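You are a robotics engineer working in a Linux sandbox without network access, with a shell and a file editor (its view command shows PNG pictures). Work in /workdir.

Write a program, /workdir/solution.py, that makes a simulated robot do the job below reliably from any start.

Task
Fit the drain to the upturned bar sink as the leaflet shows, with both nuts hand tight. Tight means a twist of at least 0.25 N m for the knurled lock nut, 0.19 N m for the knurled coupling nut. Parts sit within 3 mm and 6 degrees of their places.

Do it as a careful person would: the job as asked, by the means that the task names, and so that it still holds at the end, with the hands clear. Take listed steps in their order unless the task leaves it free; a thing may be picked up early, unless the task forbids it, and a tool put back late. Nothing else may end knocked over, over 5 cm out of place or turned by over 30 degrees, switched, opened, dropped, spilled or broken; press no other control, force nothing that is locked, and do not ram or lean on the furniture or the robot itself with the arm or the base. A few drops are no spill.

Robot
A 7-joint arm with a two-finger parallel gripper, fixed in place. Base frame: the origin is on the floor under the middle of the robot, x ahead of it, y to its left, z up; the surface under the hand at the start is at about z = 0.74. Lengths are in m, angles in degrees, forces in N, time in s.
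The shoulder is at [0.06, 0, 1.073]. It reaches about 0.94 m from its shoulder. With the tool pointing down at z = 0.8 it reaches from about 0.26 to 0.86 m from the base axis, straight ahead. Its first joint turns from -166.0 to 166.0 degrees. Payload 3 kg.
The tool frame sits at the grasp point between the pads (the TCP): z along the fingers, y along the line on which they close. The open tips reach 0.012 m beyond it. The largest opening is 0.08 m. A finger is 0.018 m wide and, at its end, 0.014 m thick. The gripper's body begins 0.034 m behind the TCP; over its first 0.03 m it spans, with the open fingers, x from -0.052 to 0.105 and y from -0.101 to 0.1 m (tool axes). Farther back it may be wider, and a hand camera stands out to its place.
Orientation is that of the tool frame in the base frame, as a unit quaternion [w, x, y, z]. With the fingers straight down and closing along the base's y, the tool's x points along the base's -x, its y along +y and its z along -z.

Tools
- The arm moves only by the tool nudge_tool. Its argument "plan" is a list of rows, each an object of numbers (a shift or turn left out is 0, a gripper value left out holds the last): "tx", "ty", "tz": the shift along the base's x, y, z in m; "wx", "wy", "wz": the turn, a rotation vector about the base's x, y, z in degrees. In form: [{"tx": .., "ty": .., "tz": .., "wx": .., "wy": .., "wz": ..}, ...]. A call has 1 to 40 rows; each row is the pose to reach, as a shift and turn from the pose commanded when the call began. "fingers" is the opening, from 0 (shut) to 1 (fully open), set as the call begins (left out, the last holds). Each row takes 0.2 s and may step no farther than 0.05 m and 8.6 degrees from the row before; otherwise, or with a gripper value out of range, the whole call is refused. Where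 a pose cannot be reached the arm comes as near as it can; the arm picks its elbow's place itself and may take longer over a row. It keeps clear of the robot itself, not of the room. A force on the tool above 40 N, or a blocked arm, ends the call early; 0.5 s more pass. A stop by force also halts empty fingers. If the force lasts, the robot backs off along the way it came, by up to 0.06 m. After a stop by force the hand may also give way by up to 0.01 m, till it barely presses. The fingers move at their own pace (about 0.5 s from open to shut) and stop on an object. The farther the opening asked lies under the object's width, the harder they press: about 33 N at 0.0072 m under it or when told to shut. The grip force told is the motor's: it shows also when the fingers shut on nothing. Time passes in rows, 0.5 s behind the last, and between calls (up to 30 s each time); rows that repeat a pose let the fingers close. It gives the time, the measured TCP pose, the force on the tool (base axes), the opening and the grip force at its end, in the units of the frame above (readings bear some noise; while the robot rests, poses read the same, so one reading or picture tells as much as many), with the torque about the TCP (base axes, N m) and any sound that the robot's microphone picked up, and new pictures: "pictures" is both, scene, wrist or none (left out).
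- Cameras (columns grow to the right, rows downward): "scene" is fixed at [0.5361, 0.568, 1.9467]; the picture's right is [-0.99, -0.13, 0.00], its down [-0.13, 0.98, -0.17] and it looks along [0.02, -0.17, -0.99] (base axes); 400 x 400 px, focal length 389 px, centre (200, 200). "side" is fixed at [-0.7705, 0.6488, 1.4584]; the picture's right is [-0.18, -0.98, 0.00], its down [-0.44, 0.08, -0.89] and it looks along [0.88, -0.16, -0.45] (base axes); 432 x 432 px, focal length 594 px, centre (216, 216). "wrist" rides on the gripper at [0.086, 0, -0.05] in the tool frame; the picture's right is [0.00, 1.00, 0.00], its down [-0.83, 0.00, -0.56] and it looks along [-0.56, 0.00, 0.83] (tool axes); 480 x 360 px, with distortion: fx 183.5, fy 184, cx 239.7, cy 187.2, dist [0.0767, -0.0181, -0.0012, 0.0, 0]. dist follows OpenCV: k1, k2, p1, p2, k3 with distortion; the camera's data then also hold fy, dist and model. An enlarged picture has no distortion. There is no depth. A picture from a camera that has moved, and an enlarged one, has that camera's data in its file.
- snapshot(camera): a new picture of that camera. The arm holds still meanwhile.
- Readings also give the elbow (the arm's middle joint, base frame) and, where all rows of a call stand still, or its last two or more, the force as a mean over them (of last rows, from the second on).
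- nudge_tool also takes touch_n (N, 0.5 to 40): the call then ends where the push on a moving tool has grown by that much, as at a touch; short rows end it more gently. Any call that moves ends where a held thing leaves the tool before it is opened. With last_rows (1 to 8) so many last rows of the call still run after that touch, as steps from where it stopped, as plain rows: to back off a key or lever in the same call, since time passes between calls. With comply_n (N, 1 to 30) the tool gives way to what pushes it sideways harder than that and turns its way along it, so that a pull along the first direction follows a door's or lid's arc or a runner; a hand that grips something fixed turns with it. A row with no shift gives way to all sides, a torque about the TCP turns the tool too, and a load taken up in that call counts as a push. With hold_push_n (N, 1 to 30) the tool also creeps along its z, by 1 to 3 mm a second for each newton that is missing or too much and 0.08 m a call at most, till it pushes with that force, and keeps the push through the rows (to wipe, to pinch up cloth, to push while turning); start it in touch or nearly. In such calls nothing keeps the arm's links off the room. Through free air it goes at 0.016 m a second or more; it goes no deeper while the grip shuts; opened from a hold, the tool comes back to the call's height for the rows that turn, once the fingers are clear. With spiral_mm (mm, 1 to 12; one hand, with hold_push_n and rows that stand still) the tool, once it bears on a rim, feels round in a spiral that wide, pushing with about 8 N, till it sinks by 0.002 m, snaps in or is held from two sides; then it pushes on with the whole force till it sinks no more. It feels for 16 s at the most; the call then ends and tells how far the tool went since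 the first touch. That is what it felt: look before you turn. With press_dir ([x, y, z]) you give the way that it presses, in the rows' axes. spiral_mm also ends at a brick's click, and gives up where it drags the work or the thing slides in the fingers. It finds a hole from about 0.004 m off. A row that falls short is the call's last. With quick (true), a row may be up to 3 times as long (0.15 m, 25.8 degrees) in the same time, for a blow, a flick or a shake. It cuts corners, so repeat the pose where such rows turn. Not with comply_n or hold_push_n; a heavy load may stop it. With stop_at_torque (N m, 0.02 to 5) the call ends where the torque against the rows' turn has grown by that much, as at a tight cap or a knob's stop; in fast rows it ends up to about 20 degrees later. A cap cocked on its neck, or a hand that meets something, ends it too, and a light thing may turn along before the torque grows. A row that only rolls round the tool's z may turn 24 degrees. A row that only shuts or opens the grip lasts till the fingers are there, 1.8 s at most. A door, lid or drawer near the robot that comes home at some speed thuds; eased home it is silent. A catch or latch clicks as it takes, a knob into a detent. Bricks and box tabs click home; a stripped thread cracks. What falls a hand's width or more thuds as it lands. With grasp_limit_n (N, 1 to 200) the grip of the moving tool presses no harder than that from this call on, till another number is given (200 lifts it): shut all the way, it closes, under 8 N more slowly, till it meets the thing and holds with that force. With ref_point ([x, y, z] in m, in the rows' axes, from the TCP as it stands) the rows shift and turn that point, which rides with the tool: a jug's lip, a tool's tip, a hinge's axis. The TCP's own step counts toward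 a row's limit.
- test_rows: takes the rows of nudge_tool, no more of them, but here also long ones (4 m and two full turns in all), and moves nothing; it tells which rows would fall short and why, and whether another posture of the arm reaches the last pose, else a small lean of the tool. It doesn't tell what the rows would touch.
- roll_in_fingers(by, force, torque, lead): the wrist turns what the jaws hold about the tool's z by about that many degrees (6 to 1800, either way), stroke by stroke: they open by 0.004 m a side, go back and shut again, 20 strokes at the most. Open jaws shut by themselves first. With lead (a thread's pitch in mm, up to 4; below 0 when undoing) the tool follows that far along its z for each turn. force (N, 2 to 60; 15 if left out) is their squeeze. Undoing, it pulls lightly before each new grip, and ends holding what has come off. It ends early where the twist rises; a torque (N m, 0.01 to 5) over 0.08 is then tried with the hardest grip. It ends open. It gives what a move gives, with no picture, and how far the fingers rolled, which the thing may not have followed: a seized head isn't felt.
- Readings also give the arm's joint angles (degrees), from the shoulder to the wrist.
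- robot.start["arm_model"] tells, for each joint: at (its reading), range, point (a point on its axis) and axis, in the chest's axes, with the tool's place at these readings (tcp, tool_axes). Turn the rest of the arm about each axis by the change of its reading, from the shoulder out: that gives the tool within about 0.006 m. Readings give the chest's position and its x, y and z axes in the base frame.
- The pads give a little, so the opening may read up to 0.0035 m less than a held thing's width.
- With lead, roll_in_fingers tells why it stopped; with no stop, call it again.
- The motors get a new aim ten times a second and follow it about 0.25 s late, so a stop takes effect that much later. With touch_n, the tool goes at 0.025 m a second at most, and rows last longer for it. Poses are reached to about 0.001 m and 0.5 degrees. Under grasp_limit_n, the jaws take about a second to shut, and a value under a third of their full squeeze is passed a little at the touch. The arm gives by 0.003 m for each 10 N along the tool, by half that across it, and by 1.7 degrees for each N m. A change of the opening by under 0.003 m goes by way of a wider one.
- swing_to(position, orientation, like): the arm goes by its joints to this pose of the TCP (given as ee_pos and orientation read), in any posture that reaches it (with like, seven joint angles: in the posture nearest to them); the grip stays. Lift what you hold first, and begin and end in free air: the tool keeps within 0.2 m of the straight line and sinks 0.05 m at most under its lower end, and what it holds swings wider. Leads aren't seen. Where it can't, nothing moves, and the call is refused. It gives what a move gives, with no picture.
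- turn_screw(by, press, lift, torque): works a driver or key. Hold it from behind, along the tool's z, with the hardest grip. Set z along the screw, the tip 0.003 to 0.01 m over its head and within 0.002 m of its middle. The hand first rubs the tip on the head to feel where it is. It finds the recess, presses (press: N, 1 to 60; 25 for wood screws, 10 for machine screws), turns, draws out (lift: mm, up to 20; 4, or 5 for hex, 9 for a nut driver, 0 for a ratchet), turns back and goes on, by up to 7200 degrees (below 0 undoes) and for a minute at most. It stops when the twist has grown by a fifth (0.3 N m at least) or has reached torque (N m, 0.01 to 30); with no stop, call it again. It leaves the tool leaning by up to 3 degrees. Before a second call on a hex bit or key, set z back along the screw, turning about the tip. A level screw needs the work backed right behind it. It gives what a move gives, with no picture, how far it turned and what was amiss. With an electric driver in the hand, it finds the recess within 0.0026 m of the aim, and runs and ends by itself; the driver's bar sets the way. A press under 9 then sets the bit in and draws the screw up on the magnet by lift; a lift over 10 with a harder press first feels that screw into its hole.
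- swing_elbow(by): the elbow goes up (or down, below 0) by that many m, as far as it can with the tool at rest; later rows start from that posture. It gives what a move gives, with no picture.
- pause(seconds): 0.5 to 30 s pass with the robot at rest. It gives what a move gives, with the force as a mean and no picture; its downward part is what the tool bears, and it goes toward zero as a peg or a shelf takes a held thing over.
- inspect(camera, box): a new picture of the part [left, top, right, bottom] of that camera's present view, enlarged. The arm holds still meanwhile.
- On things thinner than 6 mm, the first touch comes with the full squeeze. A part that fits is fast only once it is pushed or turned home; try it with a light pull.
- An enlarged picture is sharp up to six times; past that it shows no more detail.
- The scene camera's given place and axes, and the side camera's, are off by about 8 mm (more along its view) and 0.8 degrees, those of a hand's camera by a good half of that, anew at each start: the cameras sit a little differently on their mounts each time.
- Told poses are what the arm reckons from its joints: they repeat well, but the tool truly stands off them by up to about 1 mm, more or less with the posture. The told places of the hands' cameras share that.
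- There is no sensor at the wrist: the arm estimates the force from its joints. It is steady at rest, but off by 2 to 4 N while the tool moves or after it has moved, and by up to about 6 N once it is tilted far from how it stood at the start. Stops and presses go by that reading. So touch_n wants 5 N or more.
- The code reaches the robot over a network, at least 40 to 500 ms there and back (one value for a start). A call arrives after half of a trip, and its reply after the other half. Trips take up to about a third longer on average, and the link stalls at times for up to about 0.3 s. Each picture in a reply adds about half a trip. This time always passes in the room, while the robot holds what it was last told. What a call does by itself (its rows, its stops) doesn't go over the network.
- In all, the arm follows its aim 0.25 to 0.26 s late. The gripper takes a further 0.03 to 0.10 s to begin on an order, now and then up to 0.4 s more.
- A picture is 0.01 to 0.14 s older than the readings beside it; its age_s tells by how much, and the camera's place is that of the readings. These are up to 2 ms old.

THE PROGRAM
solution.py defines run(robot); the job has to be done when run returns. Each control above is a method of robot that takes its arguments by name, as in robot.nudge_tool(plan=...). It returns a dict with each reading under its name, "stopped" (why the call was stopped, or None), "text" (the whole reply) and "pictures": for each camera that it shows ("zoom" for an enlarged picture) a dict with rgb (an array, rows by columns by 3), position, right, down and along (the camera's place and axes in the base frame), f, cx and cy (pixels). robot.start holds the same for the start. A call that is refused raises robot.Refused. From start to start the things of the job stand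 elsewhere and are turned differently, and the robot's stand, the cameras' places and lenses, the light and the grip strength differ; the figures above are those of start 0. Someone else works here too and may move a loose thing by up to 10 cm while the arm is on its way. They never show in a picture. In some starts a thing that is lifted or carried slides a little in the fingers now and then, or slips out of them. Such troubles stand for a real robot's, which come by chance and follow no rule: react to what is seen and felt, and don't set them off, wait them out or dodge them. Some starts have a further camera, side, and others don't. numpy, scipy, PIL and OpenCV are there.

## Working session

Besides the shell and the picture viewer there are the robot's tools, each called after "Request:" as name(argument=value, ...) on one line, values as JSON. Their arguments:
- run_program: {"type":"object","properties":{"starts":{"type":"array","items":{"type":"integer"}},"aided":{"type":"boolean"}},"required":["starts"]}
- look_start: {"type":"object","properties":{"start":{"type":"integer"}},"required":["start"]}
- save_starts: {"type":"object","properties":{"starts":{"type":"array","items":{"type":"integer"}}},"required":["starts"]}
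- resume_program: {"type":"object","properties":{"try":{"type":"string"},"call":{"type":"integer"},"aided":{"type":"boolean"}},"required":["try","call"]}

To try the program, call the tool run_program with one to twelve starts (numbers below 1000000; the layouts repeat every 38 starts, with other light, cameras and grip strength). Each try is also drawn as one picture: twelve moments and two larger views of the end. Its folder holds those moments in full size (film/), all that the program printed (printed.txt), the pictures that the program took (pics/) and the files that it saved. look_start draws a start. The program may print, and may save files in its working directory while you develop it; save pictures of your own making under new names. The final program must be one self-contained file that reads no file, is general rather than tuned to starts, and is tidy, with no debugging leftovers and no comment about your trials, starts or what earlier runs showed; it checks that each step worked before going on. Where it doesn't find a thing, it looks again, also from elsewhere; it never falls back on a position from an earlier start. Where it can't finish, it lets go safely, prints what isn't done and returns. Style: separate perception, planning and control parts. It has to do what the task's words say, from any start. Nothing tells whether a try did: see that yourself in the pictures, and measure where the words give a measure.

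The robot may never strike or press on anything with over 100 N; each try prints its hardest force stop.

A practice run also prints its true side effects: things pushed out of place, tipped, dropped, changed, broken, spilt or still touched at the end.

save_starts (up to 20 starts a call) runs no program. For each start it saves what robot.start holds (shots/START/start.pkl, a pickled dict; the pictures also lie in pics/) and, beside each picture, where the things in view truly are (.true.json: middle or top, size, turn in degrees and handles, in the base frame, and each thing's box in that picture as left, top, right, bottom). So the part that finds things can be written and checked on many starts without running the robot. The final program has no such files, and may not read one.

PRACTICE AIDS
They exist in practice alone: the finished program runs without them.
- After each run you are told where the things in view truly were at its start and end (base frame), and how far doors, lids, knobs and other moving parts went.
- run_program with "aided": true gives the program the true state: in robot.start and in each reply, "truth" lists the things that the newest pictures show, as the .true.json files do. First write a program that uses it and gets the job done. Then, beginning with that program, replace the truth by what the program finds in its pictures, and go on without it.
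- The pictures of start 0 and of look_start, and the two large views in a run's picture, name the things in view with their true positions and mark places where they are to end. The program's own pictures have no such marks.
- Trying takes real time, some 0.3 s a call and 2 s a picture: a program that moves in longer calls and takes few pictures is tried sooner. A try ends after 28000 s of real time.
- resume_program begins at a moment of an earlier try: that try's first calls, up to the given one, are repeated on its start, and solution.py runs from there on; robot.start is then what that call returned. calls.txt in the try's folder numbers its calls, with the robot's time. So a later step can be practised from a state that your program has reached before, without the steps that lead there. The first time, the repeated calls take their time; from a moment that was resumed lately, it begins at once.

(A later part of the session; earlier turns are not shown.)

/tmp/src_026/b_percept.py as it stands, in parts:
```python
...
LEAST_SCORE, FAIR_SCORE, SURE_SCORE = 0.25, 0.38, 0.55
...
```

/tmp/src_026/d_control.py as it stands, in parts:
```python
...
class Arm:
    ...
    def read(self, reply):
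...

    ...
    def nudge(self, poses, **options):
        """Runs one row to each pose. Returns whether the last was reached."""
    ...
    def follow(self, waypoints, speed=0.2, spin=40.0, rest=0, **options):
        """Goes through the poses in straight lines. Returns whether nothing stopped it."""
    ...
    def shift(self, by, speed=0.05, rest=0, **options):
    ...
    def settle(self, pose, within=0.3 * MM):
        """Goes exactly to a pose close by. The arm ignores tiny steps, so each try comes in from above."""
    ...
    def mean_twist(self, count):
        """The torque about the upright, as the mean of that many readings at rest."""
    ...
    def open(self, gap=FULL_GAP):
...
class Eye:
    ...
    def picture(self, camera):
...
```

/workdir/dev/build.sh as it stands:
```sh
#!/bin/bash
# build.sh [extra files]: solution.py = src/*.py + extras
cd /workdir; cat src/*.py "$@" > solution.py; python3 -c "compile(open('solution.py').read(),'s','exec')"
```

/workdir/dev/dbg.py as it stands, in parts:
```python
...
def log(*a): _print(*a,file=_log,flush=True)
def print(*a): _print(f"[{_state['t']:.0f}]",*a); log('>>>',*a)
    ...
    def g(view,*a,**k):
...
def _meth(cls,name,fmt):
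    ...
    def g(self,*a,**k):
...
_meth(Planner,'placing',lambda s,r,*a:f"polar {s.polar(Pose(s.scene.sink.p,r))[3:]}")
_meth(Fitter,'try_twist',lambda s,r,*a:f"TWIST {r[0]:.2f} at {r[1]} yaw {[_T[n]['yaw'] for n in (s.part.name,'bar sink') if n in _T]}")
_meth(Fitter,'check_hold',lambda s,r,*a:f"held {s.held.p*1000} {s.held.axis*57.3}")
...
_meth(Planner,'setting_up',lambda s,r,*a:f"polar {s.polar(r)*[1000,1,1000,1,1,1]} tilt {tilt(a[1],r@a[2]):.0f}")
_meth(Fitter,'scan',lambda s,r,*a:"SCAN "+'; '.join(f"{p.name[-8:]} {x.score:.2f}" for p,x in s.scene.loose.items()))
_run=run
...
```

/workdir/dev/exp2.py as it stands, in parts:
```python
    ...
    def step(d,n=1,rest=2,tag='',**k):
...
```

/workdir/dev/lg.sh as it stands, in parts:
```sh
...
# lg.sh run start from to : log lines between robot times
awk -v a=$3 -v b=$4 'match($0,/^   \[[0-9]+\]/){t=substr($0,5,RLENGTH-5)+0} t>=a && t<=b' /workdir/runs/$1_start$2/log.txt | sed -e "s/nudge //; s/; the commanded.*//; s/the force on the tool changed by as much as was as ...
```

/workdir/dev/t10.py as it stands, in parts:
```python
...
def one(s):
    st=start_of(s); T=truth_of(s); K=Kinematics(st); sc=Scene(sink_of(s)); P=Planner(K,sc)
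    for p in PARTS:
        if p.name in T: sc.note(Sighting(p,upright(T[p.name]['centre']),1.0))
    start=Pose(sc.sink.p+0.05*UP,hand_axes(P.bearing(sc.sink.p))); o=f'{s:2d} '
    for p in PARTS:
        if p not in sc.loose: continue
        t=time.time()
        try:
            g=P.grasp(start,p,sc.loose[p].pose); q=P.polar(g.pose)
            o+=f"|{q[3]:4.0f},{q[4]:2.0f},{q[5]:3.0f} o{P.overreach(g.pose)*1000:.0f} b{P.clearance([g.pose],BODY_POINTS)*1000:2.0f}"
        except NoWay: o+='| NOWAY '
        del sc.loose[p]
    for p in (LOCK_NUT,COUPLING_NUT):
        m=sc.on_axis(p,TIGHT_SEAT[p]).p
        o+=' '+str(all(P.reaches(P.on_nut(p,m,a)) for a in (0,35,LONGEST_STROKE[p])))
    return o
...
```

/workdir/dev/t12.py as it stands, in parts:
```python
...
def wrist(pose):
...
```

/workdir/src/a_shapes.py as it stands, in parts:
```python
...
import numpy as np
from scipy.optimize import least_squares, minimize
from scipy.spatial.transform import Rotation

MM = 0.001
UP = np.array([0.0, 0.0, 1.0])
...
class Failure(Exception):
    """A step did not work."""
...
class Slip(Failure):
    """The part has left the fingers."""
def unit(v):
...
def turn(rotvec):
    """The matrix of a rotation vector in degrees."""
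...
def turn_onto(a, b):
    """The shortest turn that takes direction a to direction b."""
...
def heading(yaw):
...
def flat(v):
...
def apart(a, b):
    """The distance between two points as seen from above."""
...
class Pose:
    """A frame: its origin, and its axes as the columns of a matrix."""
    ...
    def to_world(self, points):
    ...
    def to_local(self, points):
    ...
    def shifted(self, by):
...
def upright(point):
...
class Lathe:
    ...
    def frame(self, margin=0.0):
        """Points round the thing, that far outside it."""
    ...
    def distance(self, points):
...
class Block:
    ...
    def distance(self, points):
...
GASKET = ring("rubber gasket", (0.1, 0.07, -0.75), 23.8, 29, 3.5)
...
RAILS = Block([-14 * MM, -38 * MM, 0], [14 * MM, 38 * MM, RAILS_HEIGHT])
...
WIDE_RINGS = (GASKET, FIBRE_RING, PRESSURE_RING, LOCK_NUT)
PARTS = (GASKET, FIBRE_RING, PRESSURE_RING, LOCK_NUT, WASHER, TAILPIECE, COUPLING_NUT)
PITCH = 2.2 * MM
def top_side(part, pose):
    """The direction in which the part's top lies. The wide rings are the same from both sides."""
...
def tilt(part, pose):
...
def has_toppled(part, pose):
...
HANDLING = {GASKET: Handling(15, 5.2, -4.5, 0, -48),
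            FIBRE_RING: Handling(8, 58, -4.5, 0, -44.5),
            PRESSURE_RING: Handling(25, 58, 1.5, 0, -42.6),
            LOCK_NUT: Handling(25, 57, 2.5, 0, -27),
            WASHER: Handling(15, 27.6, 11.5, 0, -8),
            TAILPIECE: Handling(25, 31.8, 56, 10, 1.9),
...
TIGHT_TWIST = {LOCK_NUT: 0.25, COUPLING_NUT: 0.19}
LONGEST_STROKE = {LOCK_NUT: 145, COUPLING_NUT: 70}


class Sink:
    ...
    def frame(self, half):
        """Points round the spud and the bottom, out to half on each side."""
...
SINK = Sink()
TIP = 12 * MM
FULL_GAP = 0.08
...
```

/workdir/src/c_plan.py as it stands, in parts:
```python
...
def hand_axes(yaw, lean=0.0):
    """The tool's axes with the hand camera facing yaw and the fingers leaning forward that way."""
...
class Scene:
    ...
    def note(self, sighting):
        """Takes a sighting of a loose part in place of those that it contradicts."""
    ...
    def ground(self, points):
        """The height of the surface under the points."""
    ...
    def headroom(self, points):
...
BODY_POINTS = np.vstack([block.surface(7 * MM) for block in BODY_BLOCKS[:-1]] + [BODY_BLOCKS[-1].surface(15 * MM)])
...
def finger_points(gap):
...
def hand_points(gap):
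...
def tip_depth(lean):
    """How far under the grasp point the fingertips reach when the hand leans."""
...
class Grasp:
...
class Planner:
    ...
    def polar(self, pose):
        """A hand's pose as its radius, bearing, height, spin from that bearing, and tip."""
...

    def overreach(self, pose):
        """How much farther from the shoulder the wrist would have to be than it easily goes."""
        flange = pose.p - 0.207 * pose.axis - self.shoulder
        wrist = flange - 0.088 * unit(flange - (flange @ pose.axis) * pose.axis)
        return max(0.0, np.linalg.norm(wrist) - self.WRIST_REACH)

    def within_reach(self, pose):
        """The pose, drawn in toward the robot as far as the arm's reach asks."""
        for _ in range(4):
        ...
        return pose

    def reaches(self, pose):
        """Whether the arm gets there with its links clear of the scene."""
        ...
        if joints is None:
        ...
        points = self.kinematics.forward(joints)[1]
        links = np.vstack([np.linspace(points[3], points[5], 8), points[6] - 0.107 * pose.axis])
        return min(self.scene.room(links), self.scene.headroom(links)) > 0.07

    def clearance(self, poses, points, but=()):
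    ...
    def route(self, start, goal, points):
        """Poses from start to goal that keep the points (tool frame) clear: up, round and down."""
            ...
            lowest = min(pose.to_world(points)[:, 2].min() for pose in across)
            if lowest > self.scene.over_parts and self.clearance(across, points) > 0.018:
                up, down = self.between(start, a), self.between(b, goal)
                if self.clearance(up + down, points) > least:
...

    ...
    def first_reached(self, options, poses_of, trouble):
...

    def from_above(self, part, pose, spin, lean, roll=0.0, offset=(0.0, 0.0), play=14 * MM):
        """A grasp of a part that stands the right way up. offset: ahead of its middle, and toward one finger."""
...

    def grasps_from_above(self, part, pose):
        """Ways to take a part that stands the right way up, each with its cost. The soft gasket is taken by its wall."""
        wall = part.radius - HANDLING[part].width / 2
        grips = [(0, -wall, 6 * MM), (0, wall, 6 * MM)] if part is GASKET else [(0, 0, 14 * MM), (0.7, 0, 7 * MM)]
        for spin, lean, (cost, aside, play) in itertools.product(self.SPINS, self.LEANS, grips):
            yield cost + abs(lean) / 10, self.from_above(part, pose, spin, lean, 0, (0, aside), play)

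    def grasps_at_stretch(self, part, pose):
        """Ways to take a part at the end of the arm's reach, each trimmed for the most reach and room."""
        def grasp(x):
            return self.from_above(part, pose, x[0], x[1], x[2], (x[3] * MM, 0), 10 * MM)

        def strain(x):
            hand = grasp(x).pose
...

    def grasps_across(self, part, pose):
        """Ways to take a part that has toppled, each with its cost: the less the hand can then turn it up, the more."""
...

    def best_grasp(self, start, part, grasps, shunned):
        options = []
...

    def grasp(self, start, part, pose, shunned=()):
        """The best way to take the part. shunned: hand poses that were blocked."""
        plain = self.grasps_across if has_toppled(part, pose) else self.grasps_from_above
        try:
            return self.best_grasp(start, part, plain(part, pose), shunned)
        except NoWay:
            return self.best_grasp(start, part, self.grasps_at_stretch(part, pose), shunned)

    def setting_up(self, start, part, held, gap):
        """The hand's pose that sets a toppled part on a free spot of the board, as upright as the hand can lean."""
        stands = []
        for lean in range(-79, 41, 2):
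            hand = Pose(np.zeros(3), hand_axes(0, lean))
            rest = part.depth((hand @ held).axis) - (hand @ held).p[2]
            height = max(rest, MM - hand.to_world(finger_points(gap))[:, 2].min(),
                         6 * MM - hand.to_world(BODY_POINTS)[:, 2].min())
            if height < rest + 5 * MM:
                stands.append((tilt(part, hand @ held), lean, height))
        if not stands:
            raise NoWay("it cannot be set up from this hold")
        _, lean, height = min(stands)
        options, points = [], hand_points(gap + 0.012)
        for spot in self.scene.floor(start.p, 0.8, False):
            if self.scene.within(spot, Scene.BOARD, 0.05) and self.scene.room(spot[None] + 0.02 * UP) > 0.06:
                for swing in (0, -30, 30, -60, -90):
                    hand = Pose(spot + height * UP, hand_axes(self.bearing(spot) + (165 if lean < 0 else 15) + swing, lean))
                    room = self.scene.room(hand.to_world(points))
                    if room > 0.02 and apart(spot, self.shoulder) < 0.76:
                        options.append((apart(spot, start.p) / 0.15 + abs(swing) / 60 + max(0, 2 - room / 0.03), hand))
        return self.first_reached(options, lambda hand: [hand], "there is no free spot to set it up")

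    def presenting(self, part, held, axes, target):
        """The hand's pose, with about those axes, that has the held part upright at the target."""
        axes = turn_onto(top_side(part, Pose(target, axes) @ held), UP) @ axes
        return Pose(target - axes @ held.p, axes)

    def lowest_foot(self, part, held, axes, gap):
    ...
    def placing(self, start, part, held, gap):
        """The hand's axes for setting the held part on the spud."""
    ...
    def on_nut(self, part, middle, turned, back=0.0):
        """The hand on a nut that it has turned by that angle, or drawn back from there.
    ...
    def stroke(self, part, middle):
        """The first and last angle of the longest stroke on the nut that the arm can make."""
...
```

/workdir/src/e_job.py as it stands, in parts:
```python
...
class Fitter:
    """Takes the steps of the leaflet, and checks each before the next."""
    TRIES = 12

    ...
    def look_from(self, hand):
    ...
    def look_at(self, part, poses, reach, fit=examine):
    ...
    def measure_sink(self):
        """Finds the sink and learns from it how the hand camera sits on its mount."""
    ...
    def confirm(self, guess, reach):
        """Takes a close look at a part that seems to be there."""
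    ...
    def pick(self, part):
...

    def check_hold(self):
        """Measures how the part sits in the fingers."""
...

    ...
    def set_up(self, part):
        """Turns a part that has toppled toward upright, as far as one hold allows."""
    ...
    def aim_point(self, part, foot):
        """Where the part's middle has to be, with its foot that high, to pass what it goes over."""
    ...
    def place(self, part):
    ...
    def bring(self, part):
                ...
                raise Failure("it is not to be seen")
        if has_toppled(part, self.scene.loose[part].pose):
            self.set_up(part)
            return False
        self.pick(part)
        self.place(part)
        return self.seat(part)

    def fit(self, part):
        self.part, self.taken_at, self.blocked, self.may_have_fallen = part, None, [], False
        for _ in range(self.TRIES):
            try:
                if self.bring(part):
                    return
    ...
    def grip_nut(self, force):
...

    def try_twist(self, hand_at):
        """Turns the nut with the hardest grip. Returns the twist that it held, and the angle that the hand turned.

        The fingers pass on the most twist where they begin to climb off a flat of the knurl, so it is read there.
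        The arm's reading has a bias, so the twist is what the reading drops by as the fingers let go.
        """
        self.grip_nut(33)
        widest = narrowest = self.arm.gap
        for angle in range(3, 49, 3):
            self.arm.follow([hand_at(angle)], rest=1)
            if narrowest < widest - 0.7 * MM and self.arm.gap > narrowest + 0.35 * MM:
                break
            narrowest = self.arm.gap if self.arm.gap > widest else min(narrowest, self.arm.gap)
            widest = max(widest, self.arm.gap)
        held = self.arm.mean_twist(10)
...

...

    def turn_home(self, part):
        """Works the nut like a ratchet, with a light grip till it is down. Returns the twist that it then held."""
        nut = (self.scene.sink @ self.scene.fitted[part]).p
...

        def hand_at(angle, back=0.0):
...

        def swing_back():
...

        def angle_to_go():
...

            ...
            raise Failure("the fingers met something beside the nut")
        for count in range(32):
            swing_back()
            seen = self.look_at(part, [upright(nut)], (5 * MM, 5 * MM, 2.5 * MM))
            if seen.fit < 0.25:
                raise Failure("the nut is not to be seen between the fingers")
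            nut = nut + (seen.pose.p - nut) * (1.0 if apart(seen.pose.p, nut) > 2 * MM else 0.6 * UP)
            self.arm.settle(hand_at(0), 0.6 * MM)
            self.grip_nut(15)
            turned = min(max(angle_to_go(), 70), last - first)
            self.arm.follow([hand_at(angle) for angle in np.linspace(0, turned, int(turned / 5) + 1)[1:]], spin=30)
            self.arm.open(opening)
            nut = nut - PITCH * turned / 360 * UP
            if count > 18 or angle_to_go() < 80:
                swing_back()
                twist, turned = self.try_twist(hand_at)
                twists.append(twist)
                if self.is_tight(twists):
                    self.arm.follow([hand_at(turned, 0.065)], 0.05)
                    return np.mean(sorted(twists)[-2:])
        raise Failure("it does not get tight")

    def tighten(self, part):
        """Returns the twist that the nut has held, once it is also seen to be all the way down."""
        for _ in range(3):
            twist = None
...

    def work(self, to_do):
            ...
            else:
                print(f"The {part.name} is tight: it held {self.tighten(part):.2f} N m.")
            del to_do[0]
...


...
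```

```bash
cd /workdir && python3 - <<'EOF'
p='src/a_shapes.py'; s=open(p).read()
s=s.replace("import least_squares, minimize\n","import least_squares\n")
open(p,'w').write(s)

p='src/c_plan.py'; s=open(p).read()
old=s[s.index("    def from_above(self, part"):s.index("    def grasps_across(")]
new='''    def grasps_from_above(self, part, pose):
        """Ways to take a part that stands the right way up, each with its cost. The soft gasket is taken by its wall."""
        handling = HANDLING[part]
        axis = top_side(part, pose) if tilt(part, pose) > 5 else UP
        wall = part.radius - handling.width / 2
        grips = [(0, -wall, 6 * MM), (0, wall, 6 * MM)] if part is GASKET else [(0, 0, 14 * MM), (0.7, 0, 7 * MM)]
        for spin, lean, (cost, aside, play) in itertools.product(self.SPINS, self.LEANS, grips):
            R = turn_onto(UP, axis) @ hand_axes(self.bearing(pose.p) + spin, lean)
            hand = Pose(pose.p + (handling.toe + tip_depth(lean) - part.height / 2) * axis + aside * R[:, 1], R)
            hover = hand.shifted((part.height - handling.toe + 0.022) * axis)
            yield cost + abs(lean) / 10, Grasp(hand, handling.width, handling.width + play, hover)

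'''
s=s.replace(old,new)
old=s[s.index("    def best_grasp(self"):s.index("    def setting_up(")]
new='''    def grasp(self, start, part, pose, shunned=()):
        """The best way to take the part. shunned: hand poses that were blocked."""
        options = []
        for cost, grasp in (self.grasps_across if has_toppled(part, pose) else self.grasps_from_above)(part, pose):
            hand, spin = grasp.pose, self.spin(grasp.pose)
            body_room = self.clearance([hand], BODY_POINTS) if self.overreach(hand) < 0.012 else 0
            blocks = sum(abs(hand.R[:, 1] @ other.R[:, 1]) > 0.9 and apart(hand.p, other.p) < 0.06 for other in shunned)
            if body_room < 4 * MM or blocks > 2:
                continue
            room = self.scene.room(hand.to_world(finger_points(grasp.opening)), (part, RAILS) if part is GASKET else (part,))
            cost += (abs(spin - 30) / 150 + abs(spin - self.spin(start)) / 300 + self.overreach(hand) / 0.003
                     + 3 * max(0, 1 - room / 0.007) + 4 * max(0, 1 - body_room / 0.022) + 4 * blocks)
            if room > 0.5 * MM:
                options.append((cost, grasp))
        return self.first_reached(options, lambda grasp: [grasp.pose, grasp.hover], "there is no way to take it")

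    def drawing_in(self, part, pose):
        """The open hand's way to put one finger into a ring that it cannot take, and slide it to a better place."""
        bearing, options = self.bearing(pose.p), []
        for spin, lean, side in itertools.product(self.SPINS, self.LEANS, (-1, 1)):
            R = hand_axes(bearing + spin, lean)
            tip = flat(pose.p) - 8 * MM * heading(bearing) + (self.scene.ground(pose.p) + MM + tip_depth(lean)) * UP
            hand = Pose(tip - flat(R @ [0, side * (FULL_GAP / 2 + 7 * MM), TIP]), R)
            for swing in range(-90, 91, 30) if self.overreach(hand) < 5 * MM else ():
                slide = [-length * heading(bearing + swing) for length in (0, 0.02, 0.04, 0.06)]
                ring = np.vstack([pose.to_world(part.frame()) + shift for shift in slide[1:]])
                if self.scene.room(ring, (part,)) < 4 * MM or np.ptp(self.scene.ground(ring)) > MM:
                    continue
                way = [hand.shifted(0.035 * UP)] + [hand.shifted(shift) for shift in slide]
                room = min(self.clearance(way[1:], BODY_POINTS),
                           *(self.scene.room(step.to_world(finger_points(FULL_GAP)), (part,)) for step in way[1:]))
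                if room > 5 * MM:
                    options.append((4 * max(0, 1 - room / 0.022) + self.overreach(hand) / 0.003 + abs(swing) / 60, way))
        return self.first_reached(options, list, "there is no way to take it or to draw it nearer")

'''
s=s.replace(old,new)
old=s[s.index("    def overreach(self, pose):"):s.index("    def within_reach(")]
new='''    def wrist(self, pose):
        """About where the middle of the wrist is."""
        flange = pose.p - 0.207 * pose.axis
        out = flange - self.shoulder
        return flange - 0.088 * unit(out - (out @ pose.axis) * pose.axis)

    def overreach(self, pose):
        """How much farther from the shoulder the wrist would have to be than it easily goes."""
        return max(0.0, np.linalg.norm(self.wrist(pose) - self.shoulder) - self.WRIST_REACH)

'''
s=s.replace(old,new)
s=s.replace('''        links = np.vstack([np.linspace(points[3], points[5], 8), points[6] - 0.107 * pose.axis])
        return min(self.scene.room(links), self.scene.headroom(links)) > 0.07
''','''        return self.clears_links(np.vstack([np.linspace(points[3], points[5], 8), pose.p - 0.207 * pose.axis]))

    def clears_links(self, middles):
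        """Whether there is room for the arm's thick links round these points."""
        over_bowl = SINK.BOWL.distance(self.scene.sink.to_local(middles)).min()
        return min(self.scene.room(middles), self.scene.headroom(middles), over_bowl) > 0.07
''')
s=s.replace('''            if lowest > self.scene.over_parts and self.clearance(across, points) > 0.018:
''','''            if (lowest > self.scene.over_parts and self.clearance(across, points) > 0.018
                    and self.clears_links(np.array([self.wrist(pose) for pose in across]))):
''')
open(p,'w').write(s)

p='src/e_job.py'; s=open(p).read()
old=s[s.index("    def try_twist(self"):s.index("    def turn_home(")]
new='''    def try_twist(self, hand_at):
        """Turns the nut with the hardest grip, which slips round on the knurl of a tight one. Returns the twist.

        The arm's reading has a bias, so the twist is what the highest readings lie above the one with open fingers.
        """
        self.grip_nut(33)
        readings = []
        for angle in np.linspace(0, TRIAL_STROKE, 11)[1:]:
            self.arm.follow([hand_at(angle)], rest=1)
            readings.append(self.arm.twist)
        self.arm.open(HANDLING[self.part].width + 0.012)
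        return np.mean(sorted(readings)[-3:]) - self.arm.mean_twist(2)

'''
s=s.replace(old,new)
old=s[s.index("        for count in range(32):"):s.index("    def tighten(self, part):")]
new='''        for count in range(32):
            swing_back()
            seen = self.look_at(part, [upright(nut)], (5 * MM, 5 * MM, 2.5 * MM))
            if seen.fit < 0.25:
                raise Failure("the nut is not to be seen between the fingers")
            nut = nut + (seen.pose.p - nut) * (1.0 if apart(seen.pose.p, nut) > 2 * MM else 0.6 * UP)
            self.arm.settle(hand_at(0), 0.6 * MM)
            if not twists:
                self.grip_nut(15)
                turned = min(max(angle_to_go(), 70), last - first)
                self.arm.follow([hand_at(angle) for angle in np.linspace(0, turned, int(turned / 5) + 1)[1:]], spin=30)
                self.arm.open(opening)
                nut = nut - PITCH * turned / 360 * UP
                if count < 18 and angle_to_go() > 80:
                    continue
                swing_back()
            twist, turned = self.try_twist(hand_at), TRIAL_STROKE
            twists = twists + [twist] if twist > 1.4 * TIGHT_TWIST[part] else []
            if len(twists) == 2:
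                self.arm.follow([hand_at(turned, 0.065)], 0.05)
                return np.mean(twists)
        raise Failure("it does not get tight")

'''
s=s.replace(old,new)
s=s.replace("Returns the twist that it then held.","Returns the twist that it then took twice.")
s=s.replace("the twist that the nut has held","the twist that the nut has taken").replace("is tight: it held","is tight: it took")
s=s.replace('''        if has_toppled(part, self.scene.loose[part].pose):
            self.set_up(part)
            return False
        self.pick(part)
        self.place(part)
''','''        if has_toppled(part, self.scene.loose[part].pose):
            self.set_up(part)
            return False
        try:
            self.pick(part)
        except NoWay:
            if part not in WIDE_RINGS:
                raise
            self.draw_in(part)
            return False
        self.place(part)
''')
s=s.replace('''    def check_hold(self):''','''    def draw_in(self, part):
        """Slides a ring that lies out of reach, or too near other things, along the board with one finger."""
        for _ in range(2):
            over, inside, *slide = self.planner.drawing_in(part, self.scene.loose[part].pose)
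            self.look_from(over)
            seen = self.confirm(self.scene.loose[part], (9 * MM, 9 * MM, 4 * MM))
            if seen.score > FAIR_SCORE:
                self.scene.note(seen)
        self.arm.follow([inside], 0.025, touch_n=6)
        self.arm.follow([step.shifted((self.arm.aim.p[2] - inside.p[2]) * UP) for step in slide], 0.025, touch_n=10)
        self.scene.loose[part].pose.p += flat(self.arm.pose.p - inside.p)
        self.arm.shift(0.04 * UP, touch_n=20)

    def check_hold(self):''')
open(p,'w').write(s)
p='src/a_shapes.py'; s=open(p).read()
s=s.replace("COUPLING_NUT: 70}\n","COUPLING_NUT: 70}\nTRIAL_STROKE = 40\n")
open(p,'w').write(s)
p='dev/dbg.py'; s=open(p).read()
s=s.replace('TWIST {r[0]:.2f} at {r[1]} yaw','TWIST {r:.2f} yaw')
s=s.replace("_meth(Fitter,'scan'","_meth(Planner,'drawing_in',lambda s,r,*a:f\"polar {s.polar(r[1])*[1000,1,1000,1,1,1]} slide {(r[-1].p-r[1].p)*1000}\")\n_meth(Fitter,'scan'")
open(p,'w').write(s)
p='dev/t10.py'; s=open(p).read()
s=s.replace("except NoWay: o+='| NOWAY '","""except NoWay:
            w=P.drawing_in(p,sc.loose[p].pose); d=w[-1].p-w[1].p; o+=f'| DRAW {P.polar(w[1])[3:]} {d} b{P.clearance(w[1:],BODY_POINTS):.3f} {time.time()-t:.0f}s'
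            sc.loose[p].pose.p+=d*0.85; g=P.grasp(start,p,sc.loose[p].pose); o+=f' then {P.polar(g.pose)[3:]}'""")
s=s.replace("o+=' '+str(all(P.reaches(P.on_nut(p,m,a)) for a in (0,35,LONGEST_STROKE[p])))","""f,l=P.stroke(p,m); o+=f' {f},{l}'
        r=P.route(Pose(sc.sink.p+0.13*UP,start.R),P.on_nut(p,m,f+35,0.065),hand_points(0.08)); o+=f' z{max(x.p[2] for x in r):.2f}'""").replace("Pool(4)","Pool(2)")
open(p,'w').write(s)
EOF
cd dev && time python3 t10.py
```

```text
 0 |  28, 0, -0 o0 b38|   0, 0,  0 o0 b40|-105,-0,  0 o0 b22|  30, 0, -8 o0 b34|  15, 0,  0 o0 b27|  45, 0,  0 o0 b12|  30, 0,  0 o0 b33 0,145 z1.04 0,70 z1.04
 1 |  28, 0, -0 o0 b38|   0, 0,  0 o0 b37| DRAW [176.9071   0.      30.    ] [-0.049  -0.0347  0.    ] b0.010 1s then [195.      -0.0001  15.    ]|  45, 0, -8 o0 b19| -60,-0, 38 o0 b20|  45, 0,  0 o0 b12|  30, 0,  0 o0 b33 0,145 z1.04 10,80 z1.04
 2 |  28, 0, -0 o0 b38|   0, 0,  0 o0 b40| -90,-0,  0 o0 b36|  30, 0,-15 o0 b25|  30, 0,  0 o0 b39|  30, 0,  0 o0 b12| -15, 0,  0 o0 b21 0,145 z1.04 0,70 z1.04
 3 |  27, 0, -0 o0 b37| -15, 0,  0 o0 b40|  30, 0, -0 o0 b38|  15, 0,  0 o0 b25|  30, 0,  0 o0 b39|  30, 0,  0 o0 b12|  30, 0,  0 o0 b33 0,145 z1.04 0,70 z1.04
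 4 |  28, 0, -0 o0 b37|   0, 0,  0 o0 b40|  30, 0, -0 o0 b38|  15, 0, -0 o0 b35|  30, 0,  0 o0 b29|  30, 0,  0 o0 b12|  30, 0,  0 o0 b33 0,145 z1.04 0,70 z1.04
 5 |  28, 0, -0 o0 b38|   0, 0,  0 o0 b40|  30, 0, -0 o0 b38| 180,-0, 30 o2 b25|  30, 0,  0 o0 b39|  30, 0,  0 o0 b12|  75, 0, -0 o0 b33 0,145 z1.04 0,70 z1.04
 6 |  28, 0, -0 o0 b38|   0, 0,  0 o0 b40|  30, 0, -0 o0 b38|  15, 0,  0 o0 b28|  30, 0,  0 o0 b39| -15, 0,  0 o0 b12|  30, 0,  0 o0 b33 0,145 z1.04 0,70 z1.04
 7 |  28, 0, -0 o0 b38| -15, 0,  0 o0 b40|  15, 0, -8 o0 b27|  30, 0, -8 o0 b34|  30, 0,  0 o0 b39|  30, 0,  0 o0 b12|  30, 0,  0 o0 b33 0,145 z1.04 0,70 z1.04
 8 |  27, 0, -0 o0 b38| -15, 0,  0 o0 b40|  30, 0, -0 o0 b38|  30, 0, -0 o0 b24|  75, 0, -0 o0 b25|  30, 0,  0 o0 b12|  90, 0, -0 o0 b27 0,145 z1.04 0,70 z1.04
 9 |  28, 0, -0 o0 b38| -15, 0,  0 o0 b40| 180,-0, 30 o0 b28|  30, 0, -0 o0 b35|  30, 0,  0 o0 b39|  45, 0,  0 o0 b12|  15, 0,  0 o0 b20 0,145 z1.04 0,70 z1.04
10 |  27, 0, -0 o0 b38| -15, 0,  0 o0 b40|  30, 0, -0 o0 b34|   0, 0,  0 o0 b35|  30, 0,  0 o0 b39|  30, 0,  0 o0 b12|  30, 0,  0 o0 b33 0,145 z1.04 0,70 z1.04
11 |  28, 0, -0 o0 b38| -15, 0,  0 o0 b37|  30, 0, -0 o0 b35|  30, 0, -0 o0 b35| 105, 0, -8 o0 b10|  30, 0,  0 o0 b12|  30, 0,  0 o0 b33 0,145 z1.04 0,70 z1.04
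12 |  28, 0, -0 o0 b38| -15, 0,  0 o0 b40|  30, 0, -0 o0 b38|  30, 0,-15 o0 b25|  75, 0, -0 o0 b34|  30, 0,  0 o0 b12|  30, 0,  0 o0 b33 0,145 z1.04 0,70 z1.04
13 |  27, 0, -0 o0 b38| -15, 0,  0 o0 b40|  30, 0, -0 o0 b38|   0, 0,  0 o0 b28|   0, 0,  0 o0 b36|  30, 0,  0 o0 b12|  45, 0,  0 o0 b28 0,145 z1.04 0,70 z1.04
14 |  27, 0, -0 o0 b38| -15, 0,  0 o0 b40| -90,-0,  0 o0 b35|  30, 0, -0 o0 b35|  45, 0,  0 o0 b24|  30, 0,  0 o0 b12|  75, 0, -0 o0 b27 0,145 z1.04 0,70 z1.04
15 |  28, 0, -0 o0 b38|   0, 0,  0 o0 b40|  30, 0, -8 o0 b31| 150,-0, 30 o0 b22|  30, 0,  0 o0 b39|  30, 0,  0 o0 b12|  30, 0,  0 o0 b33 0,145 z1.04 0,70 z1.04
16 |  28, 0, -0 o0 b38| -15, 0,  0 o0 b40| -90,-0,  0 o0 b28|  30, 0, -0 o0 b35|  60, 0,  0 o0 b21|  30, 0,  0 o0 b12|  30, 0,  0 o0 b33 0,145 z1.04 0,70 z1.04
17 |  28, 0, -0 o0 b38|   0, 0,  0 o0 b40|  30, 0, -0 o0 b38|  15, 0,-15 o0 b25|  30, 0,  0 o0 b27|  30, 0,  0 o0 b12|  30, 0,  0 o0 b33 0,145 z1.04 0,70 z1.04
18 |  28, 0, -0 o0 b38| -15, 0,  0 o0 b40|  30, 0, -0 o0 b35|  30, 0, -0 o0 b35|  15, 0, -8 o0 b22|  30, 0,  0 o0 b12|  30, 0,  0 o0 b33 0,145 z1.04 0,70 z1.04
19 |  28, 0, -0 o0 b38|   0, 0,  0 o0 b40|  30, 0, -0 o0 b24|  15, 0,-15 o0 b25|  30, 0,  0 o0 b20|  30, 0,  0 o0 b12|  30, 0,  0 o0 b33 0,145 z1.04 0,70 z1.04
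20 |  28, 0, -0 o0 b38|   0, 0,  0 o0 b40|  30, 0, -0 o0 b38|  30, 0, -8 o0 b34| -15, 0,  0 o0 b22|  30, 0,  0 o0 b12|  30, 0,  0 o0 b33 0,145 z1.04 0,70 z1.04
21 |  28, 0, -0 o0 b38| -15, 0,  0 o0 b37|  30, 0, -0 o0 b38|  45, 0, -0 o0 b35|  75, 0, -0 o0 b23|  30, 0,  0 o0 b12|  45, 0,  0 o0 b33 0,145 z1.04 0,70 z1.04
22 |  32, 0, -0 o0 b29|   0, 0,  0 o0 b40|  30, 0, -0 o0 b38| -15, 0,  0 o0 b35|  30, 0,  0 o0 b39|  30, 0,  0 o0 b12|  90, 0, -0 o0 b21 0,145 z1.04 10,80 z1.04
23 |  28, 0, -0 o0 b38|   0, 0,  0 o0 b40|  15, 0, -0 o0 b38|   0, 0,  0 o0 b35|  45, 0,  0 o0 b21|  30, 0,  0 o0 b12|  75, 0, -0 o0 b33 0,145 z1.04 0,70 z1.04
24 |  28, 0, -0 o0 b38|   0, 0,  0 o0 b40|  15, 0,  0 o0 b25|  -0, 0,-15 o4 b25|  45, 0,  0 o0 b36|  30, 0,  0 o0 b12|   0, 0,  0 o0 b25 0,145 z1.04 0,70 z1.04
25 |  28, 0, -0 o0 b37|   0, 0,  0 o0 b40|  30, 0, -0 o0 b26|  15, 0, -0 o0 b35|   0, 0,  0 o0 b29|  30, 0,  0 o0 b12|   0, 0,  0 o0 b24 0,145 z1.04 0,70 z1.04
26 |  28, 0, -0 o0 b37| -15, 0,  0 o0 b40|  15, 0,  0 o0 b25|  30, 0, -0 o0 b35|  30, 0,  0 o0 b39|  45, 0,  0 o0 b12|  30, 0,  0 o0 b33 0,145 z1.04 0,70 z1.04
27 |  28, 0, -0 o0 b37| -15, 0,  0 o0 b40|  30, 0, -0 o0 b38| -90,-0,  0 o0 b35|  30, 0,  0 o0 b39|  30, 0,  0 o0 b12|  75, 0, -0 o0 b33 0,145 z1.04 0,70 z1.04
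28 |  32, 0, -0 o0 b30|   0, 0,  0 o0 b40|  15, 0,  0 o0 b27| -15, 0,  0 o0 b35|  30, 0,  0 o0 b39|  30, 0,  0 o0 b12|  30, 0,  0 o0 b33 0,145 z1.04 0,70 z1.04
29 |  28, 0, -0 o0 b38|   0, 0,  0 o0 b40|  15, 0, -0 o0 b38| 165,-0, 30 o0 b25|  30, 0,  0 o0 b39|  30, 0,  0 o0 b12|  30, 0,  0 o0 b33 0,145 z1.04 0,70 z1.04
30 |  28, 0, -0 o0 b38| -15, 0,  0 o0 b40|  30, 0, -0 o0 b32|  30, 0, -0 o0 b35|  45, 0,  0 o0 b23|  30, 0,  0 o0 b12| -15, 0,  0 o0 b29 0,145 z1.04 0,70 z1.04
31 |  28, 0, -0 o0 b38| -15, 0,  0 o0 b40|  30, 0, -0 o0 b35|  30, 0,-15 o0 b25|  30, 0,  0 o0 b39|  30, 0,  0 o0 b12|  30, 0,  0 o0 b33 0,145 z1.04 0,70 z1.04
32 |  28, 0, -0 o0 b38|   0, 0,  0 o0 b37|  30, 0, -8 o0 b37|  60, 0, -0 o0 b35|  30, 0,  0 o0 b39|  30, 0,  0 o0 b12|  30, 0,  0 o0 b33 0,145 z1.04 0,70 z1.04
33 |  28, 0, -0 o0 b38|   0, 0,  0 o0 b40|  30, 0, -0 o0 b28| 180,-0, 22 o0 b26|  30, 0,  0 o0 b39|  60, 0, -0 o0 b12|  30, 0,  0 o0 b33 0,145 z1.04 10,80 z1.04
34 |  28, 0, -0 o0 b38|   0, 0,  0 o0 b40|  30, 0, -0 o0 b36|  30, 0, -8 o0 b23|  30, 0,  0 o0 b39|  75, 0, -0 o0 b12|  30, 0, -8 o0 b28 0,145 z1.04 0,70 z1.04
35 |  28, 0, -0 o0 b38|   0, 0,  0 o0 b40|  30, 0, -0 o0 b38| -90,-0,  0 o0 b31|  30, 0,  0 o0 b39|  45, 0,  0 o0 b12|  30, 0,  0 o0 b33 0,145 z1.04 0,70 z1.04
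36 |  28, 0, -0 o0 b38|   0, 0,  0 o0 b40|  30, 0, -0 o0 b38|  30, 0, -0 o0 b35|  30, 0,  0 o0 b34|  30, 0,  0 o0 b12| -15, 0,  0 o0 b21 0,145 z1.04 0,70 z1.04
37 |  27, 0, -0 o0 b38|   0, 0,  0 o0 b40|  30, 0, -0 o0 b35|  30, 0, -0 o0 b35|  75, 0, -0 o0 b29| -15, 0,  0 o0 b12|  30, 0,  0 o0 b33 0,145 z1.04 0,70 z1.04
real	1m25.805s
user	2m45.067s
sys	0m0.146s
```

```bash
cd /workdir && grep -h -B3 "left the tool" runs/02[3-9]_start*/log.txt | cut -c1-200 | sed "s/; the commanded.*//" | head -90
```

```text
   [168] nudge n8 {'fingers': 0.0, 'grasp_limit_n': 25.0} p[ 20.8 504.9 762.4] F[ 0.3 -0.8  0.3] Mz-0.12 g57.0/23.3 j3 9 
   [170] nudge n6 {'touch_n': 15} p[ 20.8 504.5 791.8] F[-0.4  0.  -0.5] Mz-0.13 g57.0/23.8 j3 11 
  placing 0.0s polar [30.  -0.2 -0. ]
   [173] nudge n22  p[ 94.4 500.1 941.7] F[ 0.3  1.5 -1.4] Mz-0.05 g10.0/0.0 j3 15 heard: thud | stopped in row 10: the held thing left the tool
--
   [618] nudge n8 {'fingers': 0.0, 'grasp_limit_n': 15.0} p[649.8 204.3 772.7] F[ 0.   1.1 -0.7] Mz-0.01 g26.5/13.0 j3 2 
   [620] nudge n6 {'touch_n': 15} p[649.9 204.2 801.1] F[1.  0.8 0.7] Mz-0.08 g26.5/12.3 j3 2 
  placing 0.0s polar [15.  -0.3 -0.1]
   [624] nudge n23  p[423.8 331.6 951.9] F[-2.5  3.2  2.2] Mz-0.15 g8.6/0.1 j3 16 stopped in row 17: the held thing left the tool
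--
   [76] nudge n8 {'fingers': 0.0, 'grasp_limit_n': 15.0} p[227.3 590.6 769.4] F[-0.7  0.1  1.2] Mz-0.01 g5.7/17.1 j3 3 
   [77] nudge n6 {'touch_n': 15} p[227.  589.8 795.1] F[ 0.8 -2.2 -0.1] Mz-0.04 g5.7/16.9 j3 3 
  placing 1.1s polar [28.5 -0.1 -0.8]
   [80] nudge n19  p[226.9 589.8 924. ] F[ 1.  -0.4  1.1] Mz-0.01 g0.0/25.7 j3 6 stopped in row 7: the held thing left the tool
--
   [99] nudge n8 {'fingers': 0.0, 'grasp_limit_n': 15.0} p[248.1 651.3 769.7] F[-0.2  2.2  0. ] Mz0.04 g5.4/14.9 j3 20 
   [100] nudge n6 {'touch_n': 15} p[248.6 649.9 796.6] F[ 1.2  2.3 -1. ] Mz-0.2 g5.4/15.2 j3 21 
  placing 0.5s polar [31.5  0.  -0.7]
   [104] nudge n18  p[326.5 620.  945.8] F[3.4 0.3 0.5] Mz0.08 g0.0/19.4 j3 24 heard: thud | stopped in row 11: the held thing left the tool
--
   [280] nudge n8 {'fingers': 0.0, 'grasp_limit_n': 25.0} p[257.3 826.9 766.9] F[-0.4  2.7  0. ] Mz0.06 g56.3/24.8 j3 28 
   [282] nudge n7 {'touch_n': 15} p[257.2 827.3 800.3] F[-0.6  1.3 -0.3] Mz-0.36 g56.3/25.1 j3 28 
  placing 0.0s polar [30.  -0.2 22. ]
   [287] nudge n28  p[420.5 665.7 950.4] F[1.5 1.7 1.1] Mz-0.11 g0.0/19.5 j3 6 heard: thud | stopped in row 23: the held thing left the tool
--
   [793] nudge n8 {'fingers': 0.0, 'grasp_limit_n': 25.0} p[665.8 402.6 818.8] F[0.3 2.  0.6] Mz0.1 g31.4/24.4 j3 4 
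   [796] nudge n12 {'touch_n': 15} p[665.3 402.5 874.6] F[0.7 0.9 0.8] Mz-0.07 g0.0/20.0 j3 5 
  placing 0.0s polar [30.   0.3  0.4]
   [797] nudge n16  p[665.5 402.9 875.6] F[0.4 1.4 0.9] Mz-0.15 g0.0/19.6 j3 5 stopped in row 1: the held thing left the tool
```

```bash
cd /workdir && cat > dev/drop.py <<'EOF'


# ---- development: forced drops ----
_place=Fitter.place; _dropped=set(); DROP=PARTS; SKIP=()
def _dropping(self,part):
    if part in _dropped or part not in DROP or _state.get('plain'): return _place(self,part)
    _dropped.add(part); rng=_state['rng']
    axes=self.planner.placing(self.arm.aim,part,self.held,self.arm.gap)
    goal=self.planner.presenting(part,self.held,axes,self.aim_point(part,HANDLING[part].entry+0.045))
    route=self.planner.route(self.arm.aim,goal,np.vstack([hand_points(self.arm.gap),self.held.to_world(part.frame())]))
    top=max(p.p[2] for p in route); k0=min(i for i,p in enumerate(route) if p.p[2]>top-0.005)
    k=int(rng.integers(k0,len(route)-2))
    self.arm.follow(route[:k+1])
    tipped=self.arm.aim.shifted(0.03*UP); tipped=tipped.turned(turn(rng.uniform(5,35)*heading(rng.uniform(0,360))),tipped.p)
    self.arm.follow([tipped])
    self.arm.nudge([tipped.shifted((route[k+2].p-route[k].p)*f) for f in (0.5,1,1)],fingers=1.0)
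    self.arm.follow([route[k+2].shifted(0.03*UP)])
    self.eye.picture('scene'); t=_T.get(part.name); log('DROPPED',part.name,t and (t['centre'],t.get('tilt')))
    raise Slip("forced drop")
Fitter.place=_dropping
_run0=_run
def _run(robot):
    p=robot.start['ee_pos']; _state['rng']=np.random.default_rng(int(1e4*(p[0]+p[1]+p[2])))
    if abs(p[0]-0.3815)+abs(p[1]-0.2103)<0.001:
        _state['plain']=True; return _run0(robot)
    f=Fitter(robot); f.measure_sink()
    for part in PARTS:
        if part in SKIP: continue
        try: f.fit(part); print('OK',part.name)
        except Failure as e: print('FAILED',part.name,e); f.held=None
EOF
sed -i 's/    TRIES = 12/    TRIES = 12/' src/e_job.py; dev/build.sh dev/dbg.py dev/drop.py
```

```text
(no output)
```

Request:
run_program(starts=[1,2,6,7], aided=true)

```text
start 1: the program ran to its end; ended at 958 s after 521 calls; force stops 0; side effects: none; picture: runs/030_start1/film.png
truly, at the start (base frame, m): rubber gasket middle [0.237, 0.689, 0.759], turned -45.0 degrees; fibre friction ring middle [0.173, 0.781, 0.758], turned -45.0 degrees; pressure ring middle [0.429, 0.803, 0.753], turned 38.0 degrees; flanged washer middle [0.585, 0.426, 0.758], turned 103.0 degrees; chrome tailpiece middle [0.531, 0.37, 0.794], turned -149.0 degrees; knurled lock nut middle [0.086, 0.805, 0.755], turned 41.0 degrees; knurled coupling nut middle [0.672, 0.361, 0.757], turned -164.0 degrees; bar sink middle [0.463, 0.562, 0.828], turned -45.0 degrees
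truly, at the end (base frame, m): rubber gasket middle [0.458, 0.56, 0.861], turned -68.0 degrees; fibre friction ring middle [0.459, 0.561, 0.863], turned -62.0 degrees; pressure ring middle [0.458, 0.561, 0.869], turned -169.0 degrees; flanged washer middle [0.459, 0.56, 0.908], turned 132.0 degrees; chrome tailpiece middle [0.459, 0.56, 0.954], turned -149.0 degrees; knurled lock nut middle [0.458, 0.56, 0.88], turned -26.0 degrees; knurled coupling nut middle [0.458, 0.56, 0.907], turned 38.0 degrees; bar sink middle [0.458, 0.56, 0.828], turned -47.0 degrees; drain job board middle [0.456, 0.555, 0.749], turned -45.0 degrees
[84] The rubber gasket is in its place.
[134] The fibre friction ring is in its place.
[228] The pressure ring is in its place.
[273] The knurled lock nut is in its place.
[476] The knurled lock nut is tight: it took 0.51 N m.
[527] The flanged washer is in its place.
[568] The chrome tailpiece is in its place.
[661] The knurled coupling nut is in its place.
[955] The knurled coupling nut is tight: it took 0.78 N m.

start 2: the program crashed; ended at 96 s after 49 calls; force stops 0; side effects: dr gasket is still touched; picture: runs/030_start2/film.png
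truly, at the start (base frame, m): rubber gasket middle [0.237, 0.619, 0.759], turned -45.0 degrees; fibre friction ring middle [0.173, 0.711, 0.758], turned -45.0 degrees; pressure ring middle [0.344, 0.661, 0.753], turned 138.0 degrees; flanged washer middle [0.769, 0.231, 0.758], turned 88.0 degrees; chrome tailpiece middle [0.621, 0.148, 0.794], turned 93.0 degrees; knurled lock nut middle [0.294, 0.791, 0.755], turned -71.0 degrees; knurled coupling nut middle [0.682, 0.442, 0.757], turned -70.0 degrees; bar sink middle [0.463, 0.491, 0.828], turned -45.0 degrees; drain job board middle [0.456, 0.484, 0.749], turned -45.0 degrees
truly, at the end (base frame, m): rubber gasket middle [0.237, 0.619, 0.785], turned -44.0 degrees; fibre friction ring middle [0.173, 0.711, 0.758], turned -45.0 degrees; pressure ring middle [0.344, 0.661, 0.753], turned 138.0 degrees; flanged washer middle [0.769, 0.231, 0.758], turned 88.0 degrees; chrome tailpiece middle [0.621, 0.148, 0.794], turned 93.0 degrees; knurled lock nut middle [0.294, 0.791, 0.755], turned -71.0 degrees; knurled coupling nut middle [0.682, 0.442, 0.757], turned -70.0 degrees; drain job board middle [0.456, 0.484, 0.749], turned -45.0 degrees; bar sink middle [0.463, 0.491, 0.828], turned -45.0 degrees
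Traceback (most recent call last):
  File "solution.py", line 1835, in run
    try: _run(robot)
         ~~~~^^^^^^^
  File "solution.py", line 1866, in _run
    try: f.fit(part); print('OK',part.name)
         ~~~~~^^^^^^
  File "solution.py", line 1645, in fit
    if self.bring(part):
       ~~~~~~~~~~^^^^^^
  File "solution.py", line 1638, in bring
    self.place(part)
    ~~~~~~~~~~^^^^^^
  File "solution.py", line 1849, in _dropping
    k=int(rng.integers(k0,len(route)-2))
          ~~~~~~~~~~~~^^^^^^^^^^^^^^^^^
  File "numpy/random/_generator.pyx", line 677, in numpy.random._generator.Generator.integers
  File "numpy/random/_bounded_integers.pyx", line 1334, in numpy.random._bounded_integers._rand_int64
ValueError: low >= high

start 6: the program crashed; ended at 94 s after 46 calls; force stops 0; side effects: dr gasket is still touched; picture: runs/030_start6/film.png
truly, at the start (base frame, m): rubber gasket middle [0.272, 0.513, 0.759], turned -45.0 degrees; fibre friction ring middle [0.209, 0.605, 0.758], turned -45.0 degrees; pressure ring middle [0.355, 0.728, 0.753], turned 35.0 degrees; flanged washer middle [0.665, 0.088, 0.758], turned -95.0 degrees; chrome tailpiece middle [0.684, 0.272, 0.794], turned 114.0 degrees; knurled lock nut middle [0.414, 0.605, 0.755], turned -99.0 degrees; knurled coupling nut middle [0.74, 0.208, 0.757], turned -61.0 degrees; bar sink middle [0.499, 0.385, 0.828], turned -45.0 degrees
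truly, at the end (base frame, m): rubber gasket middle [0.272, 0.512, 0.784], turned -45.0 degrees; fibre friction ring middle [0.209, 0.605, 0.758], turned -45.0 degrees; pressure ring middle [0.355, 0.728, 0.753], turned 35.0 degrees; flanged washer middle [0.665, 0.088, 0.758], turned -95.0 degrees; chrome tailpiece middle [0.684, 0.272, 0.794], turned 114.0 degrees; knurled lock nut middle [0.414, 0.605, 0.755], turned -99.0 degrees; knurled coupling nut middle [0.74, 0.208, 0.757], turned -61.0 degrees; drain job board middle [0.491, 0.378, 0.749], turned -45.0 degrees; bar sink middle [0.499, 0.385, 0.828], turned -45.0 degrees; leg mount middle [0.289, 0.593, 0.508], turned 45.0 degrees; crew t-shirt middle [0.151, 0.882, 0.786], its own corners (two of the hem, then the upper outer ends) [[0.243, 0.979, 0.746], [0.156, 0.866, 0.745], [0.146, 1.022, 0.748], [0.247, 0.9, 0.745]], the middle of its top edge [0.035, 0.811, 0.752], 14% lying open; cabinet bottom panel middle [0.534, 0.484, 0.496], turned -45.0 degrees; leg job board middle [0.53, 0.481, 0.496], turned -45.0 degrees
Traceback (most recent call last):
  File "solution.py", line 1835, in run
    try: _run(robot)
         ~~~~^^^^^^^
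  File "solution.py", line 1866, in _run
    try: f.fit(part); print('OK',part.name)
         ~~~~~^^^^^^
  File "solution.py", line 1645, in fit
    if self.bring(part):
       ~~~~~~~~~~^^^^^^
  File "solution.py", line 1638, in bring
    self.place(part)
    ~~~~~~~~~~^^^^^^
  File "solution.py", line 1849, in _dropping
    k=int(rng.integers(k0,len(route)-2))
          ~~~~~~~~~~~~^^^^^^^^^^^^^^^^^
  File "numpy/random/_generator.pyx", line 677, in numpy.random._generator.Generator.integers
  File "numpy/random/_bounded_integers.pyx", line 1334, in numpy.random._bounded_integers._rand_int64
ValueError: low >= high

start 7: the program crashed; ended at 99 s after 51 calls; force stops 0; side effects: dr gasket is still touched; picture: runs/030_start7/film.png
truly, at the start (base frame, m): rubber gasket middle [0.131, 0.583, 0.759], turned -45.0 degrees; fibre friction ring middle [0.067, 0.675, 0.758], turned -45.0 degrees; pressure ring middle [0.146, 0.812, 0.753], turned 92.0 degrees; flanged washer middle [0.634, 0.159, 0.758], turned 95.0 degrees; chrome tailpiece middle [0.619, 0.413, 0.794], turned 33.0 degrees; knurled lock nut middle [0.257, 0.778, 0.755], turned 138.0 degrees; knurled coupling nut middle [0.491, 0.136, 0.757], turned 162.0 degrees; bar sink middle [0.357, 0.456, 0.828], turned -45.0 degrees; drain job board middle [0.35, 0.449, 0.749], turned -45.0 degrees
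truly, at the end (base frame, m): rubber gasket middle [0.131, 0.584, 0.784], turned -43.0 degrees; fibre friction ring middle [0.067, 0.675, 0.758], turned -45.0 degrees; pressure ring middle [0.146, 0.812, 0.753], turned 92.0 degrees; flanged washer middle [0.634, 0.159, 0.758], turned 95.0 degrees; chrome tailpiece middle [0.619, 0.413, 0.794], turned 33.0 degrees; knurled lock nut middle [0.257, 0.778, 0.755], turned 137.0 degrees; knurled coupling nut middle [0.491, 0.136, 0.757], turned 162.0 degrees; drain job board middle [0.35, 0.449, 0.749], turned -45.0 degrees; bar sink middle [0.357, 0.456, 0.828], turned -45.0 degrees; crew t-shirt middle [0.009, 0.953, 0.786], its own corners (two of the hem, then the upper outer ends) [[0.101, 1.049, 0.746], [0.015, 0.937, 0.745], [0.005, 1.093, 0.748], [0.106, 0.971, 0.745]], the middle of its top edge [-0.107, 0.882, 0.752], 14% lying open; cabinet bottom panel middle [0.392, 0.555, 0.496], turned -45.0 degrees; leg job board middle [0.389, 0.552, 0.496], turned -45.0 degrees
Traceback (most recent call last):
  File "solution.py", line 1835, in run
    try: _run(robot)
         ~~~~^^^^^^^
  File "solution.py", line 1866, in _run
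    try: f.fit(part); print('OK',part.name)
         ~~~~~^^^^^^
  File "solution.py", line 1645, in fit
    if self.bring(part):
       ~~~~~~~~~~^^^^^^
  File "solution.py", line 1638, in bring
    self.place(part)
    ~~~~~~~~~~^^^^^^
  File "solution.py", line 1849, in _dropping
    k=int(rng.integers(k0,len(route)-2))
          ~~~~~~~~~~~~^^^^^^^^^^^^^^^^^
  File "numpy/random/_generator.pyx", line 677, in numpy.random._generator.Generator.integers
  File "numpy/random/_bounded_integers.pyx", line 1334, in numpy.random._bounded_integers._rand_int64
ValueError: low >= high
```

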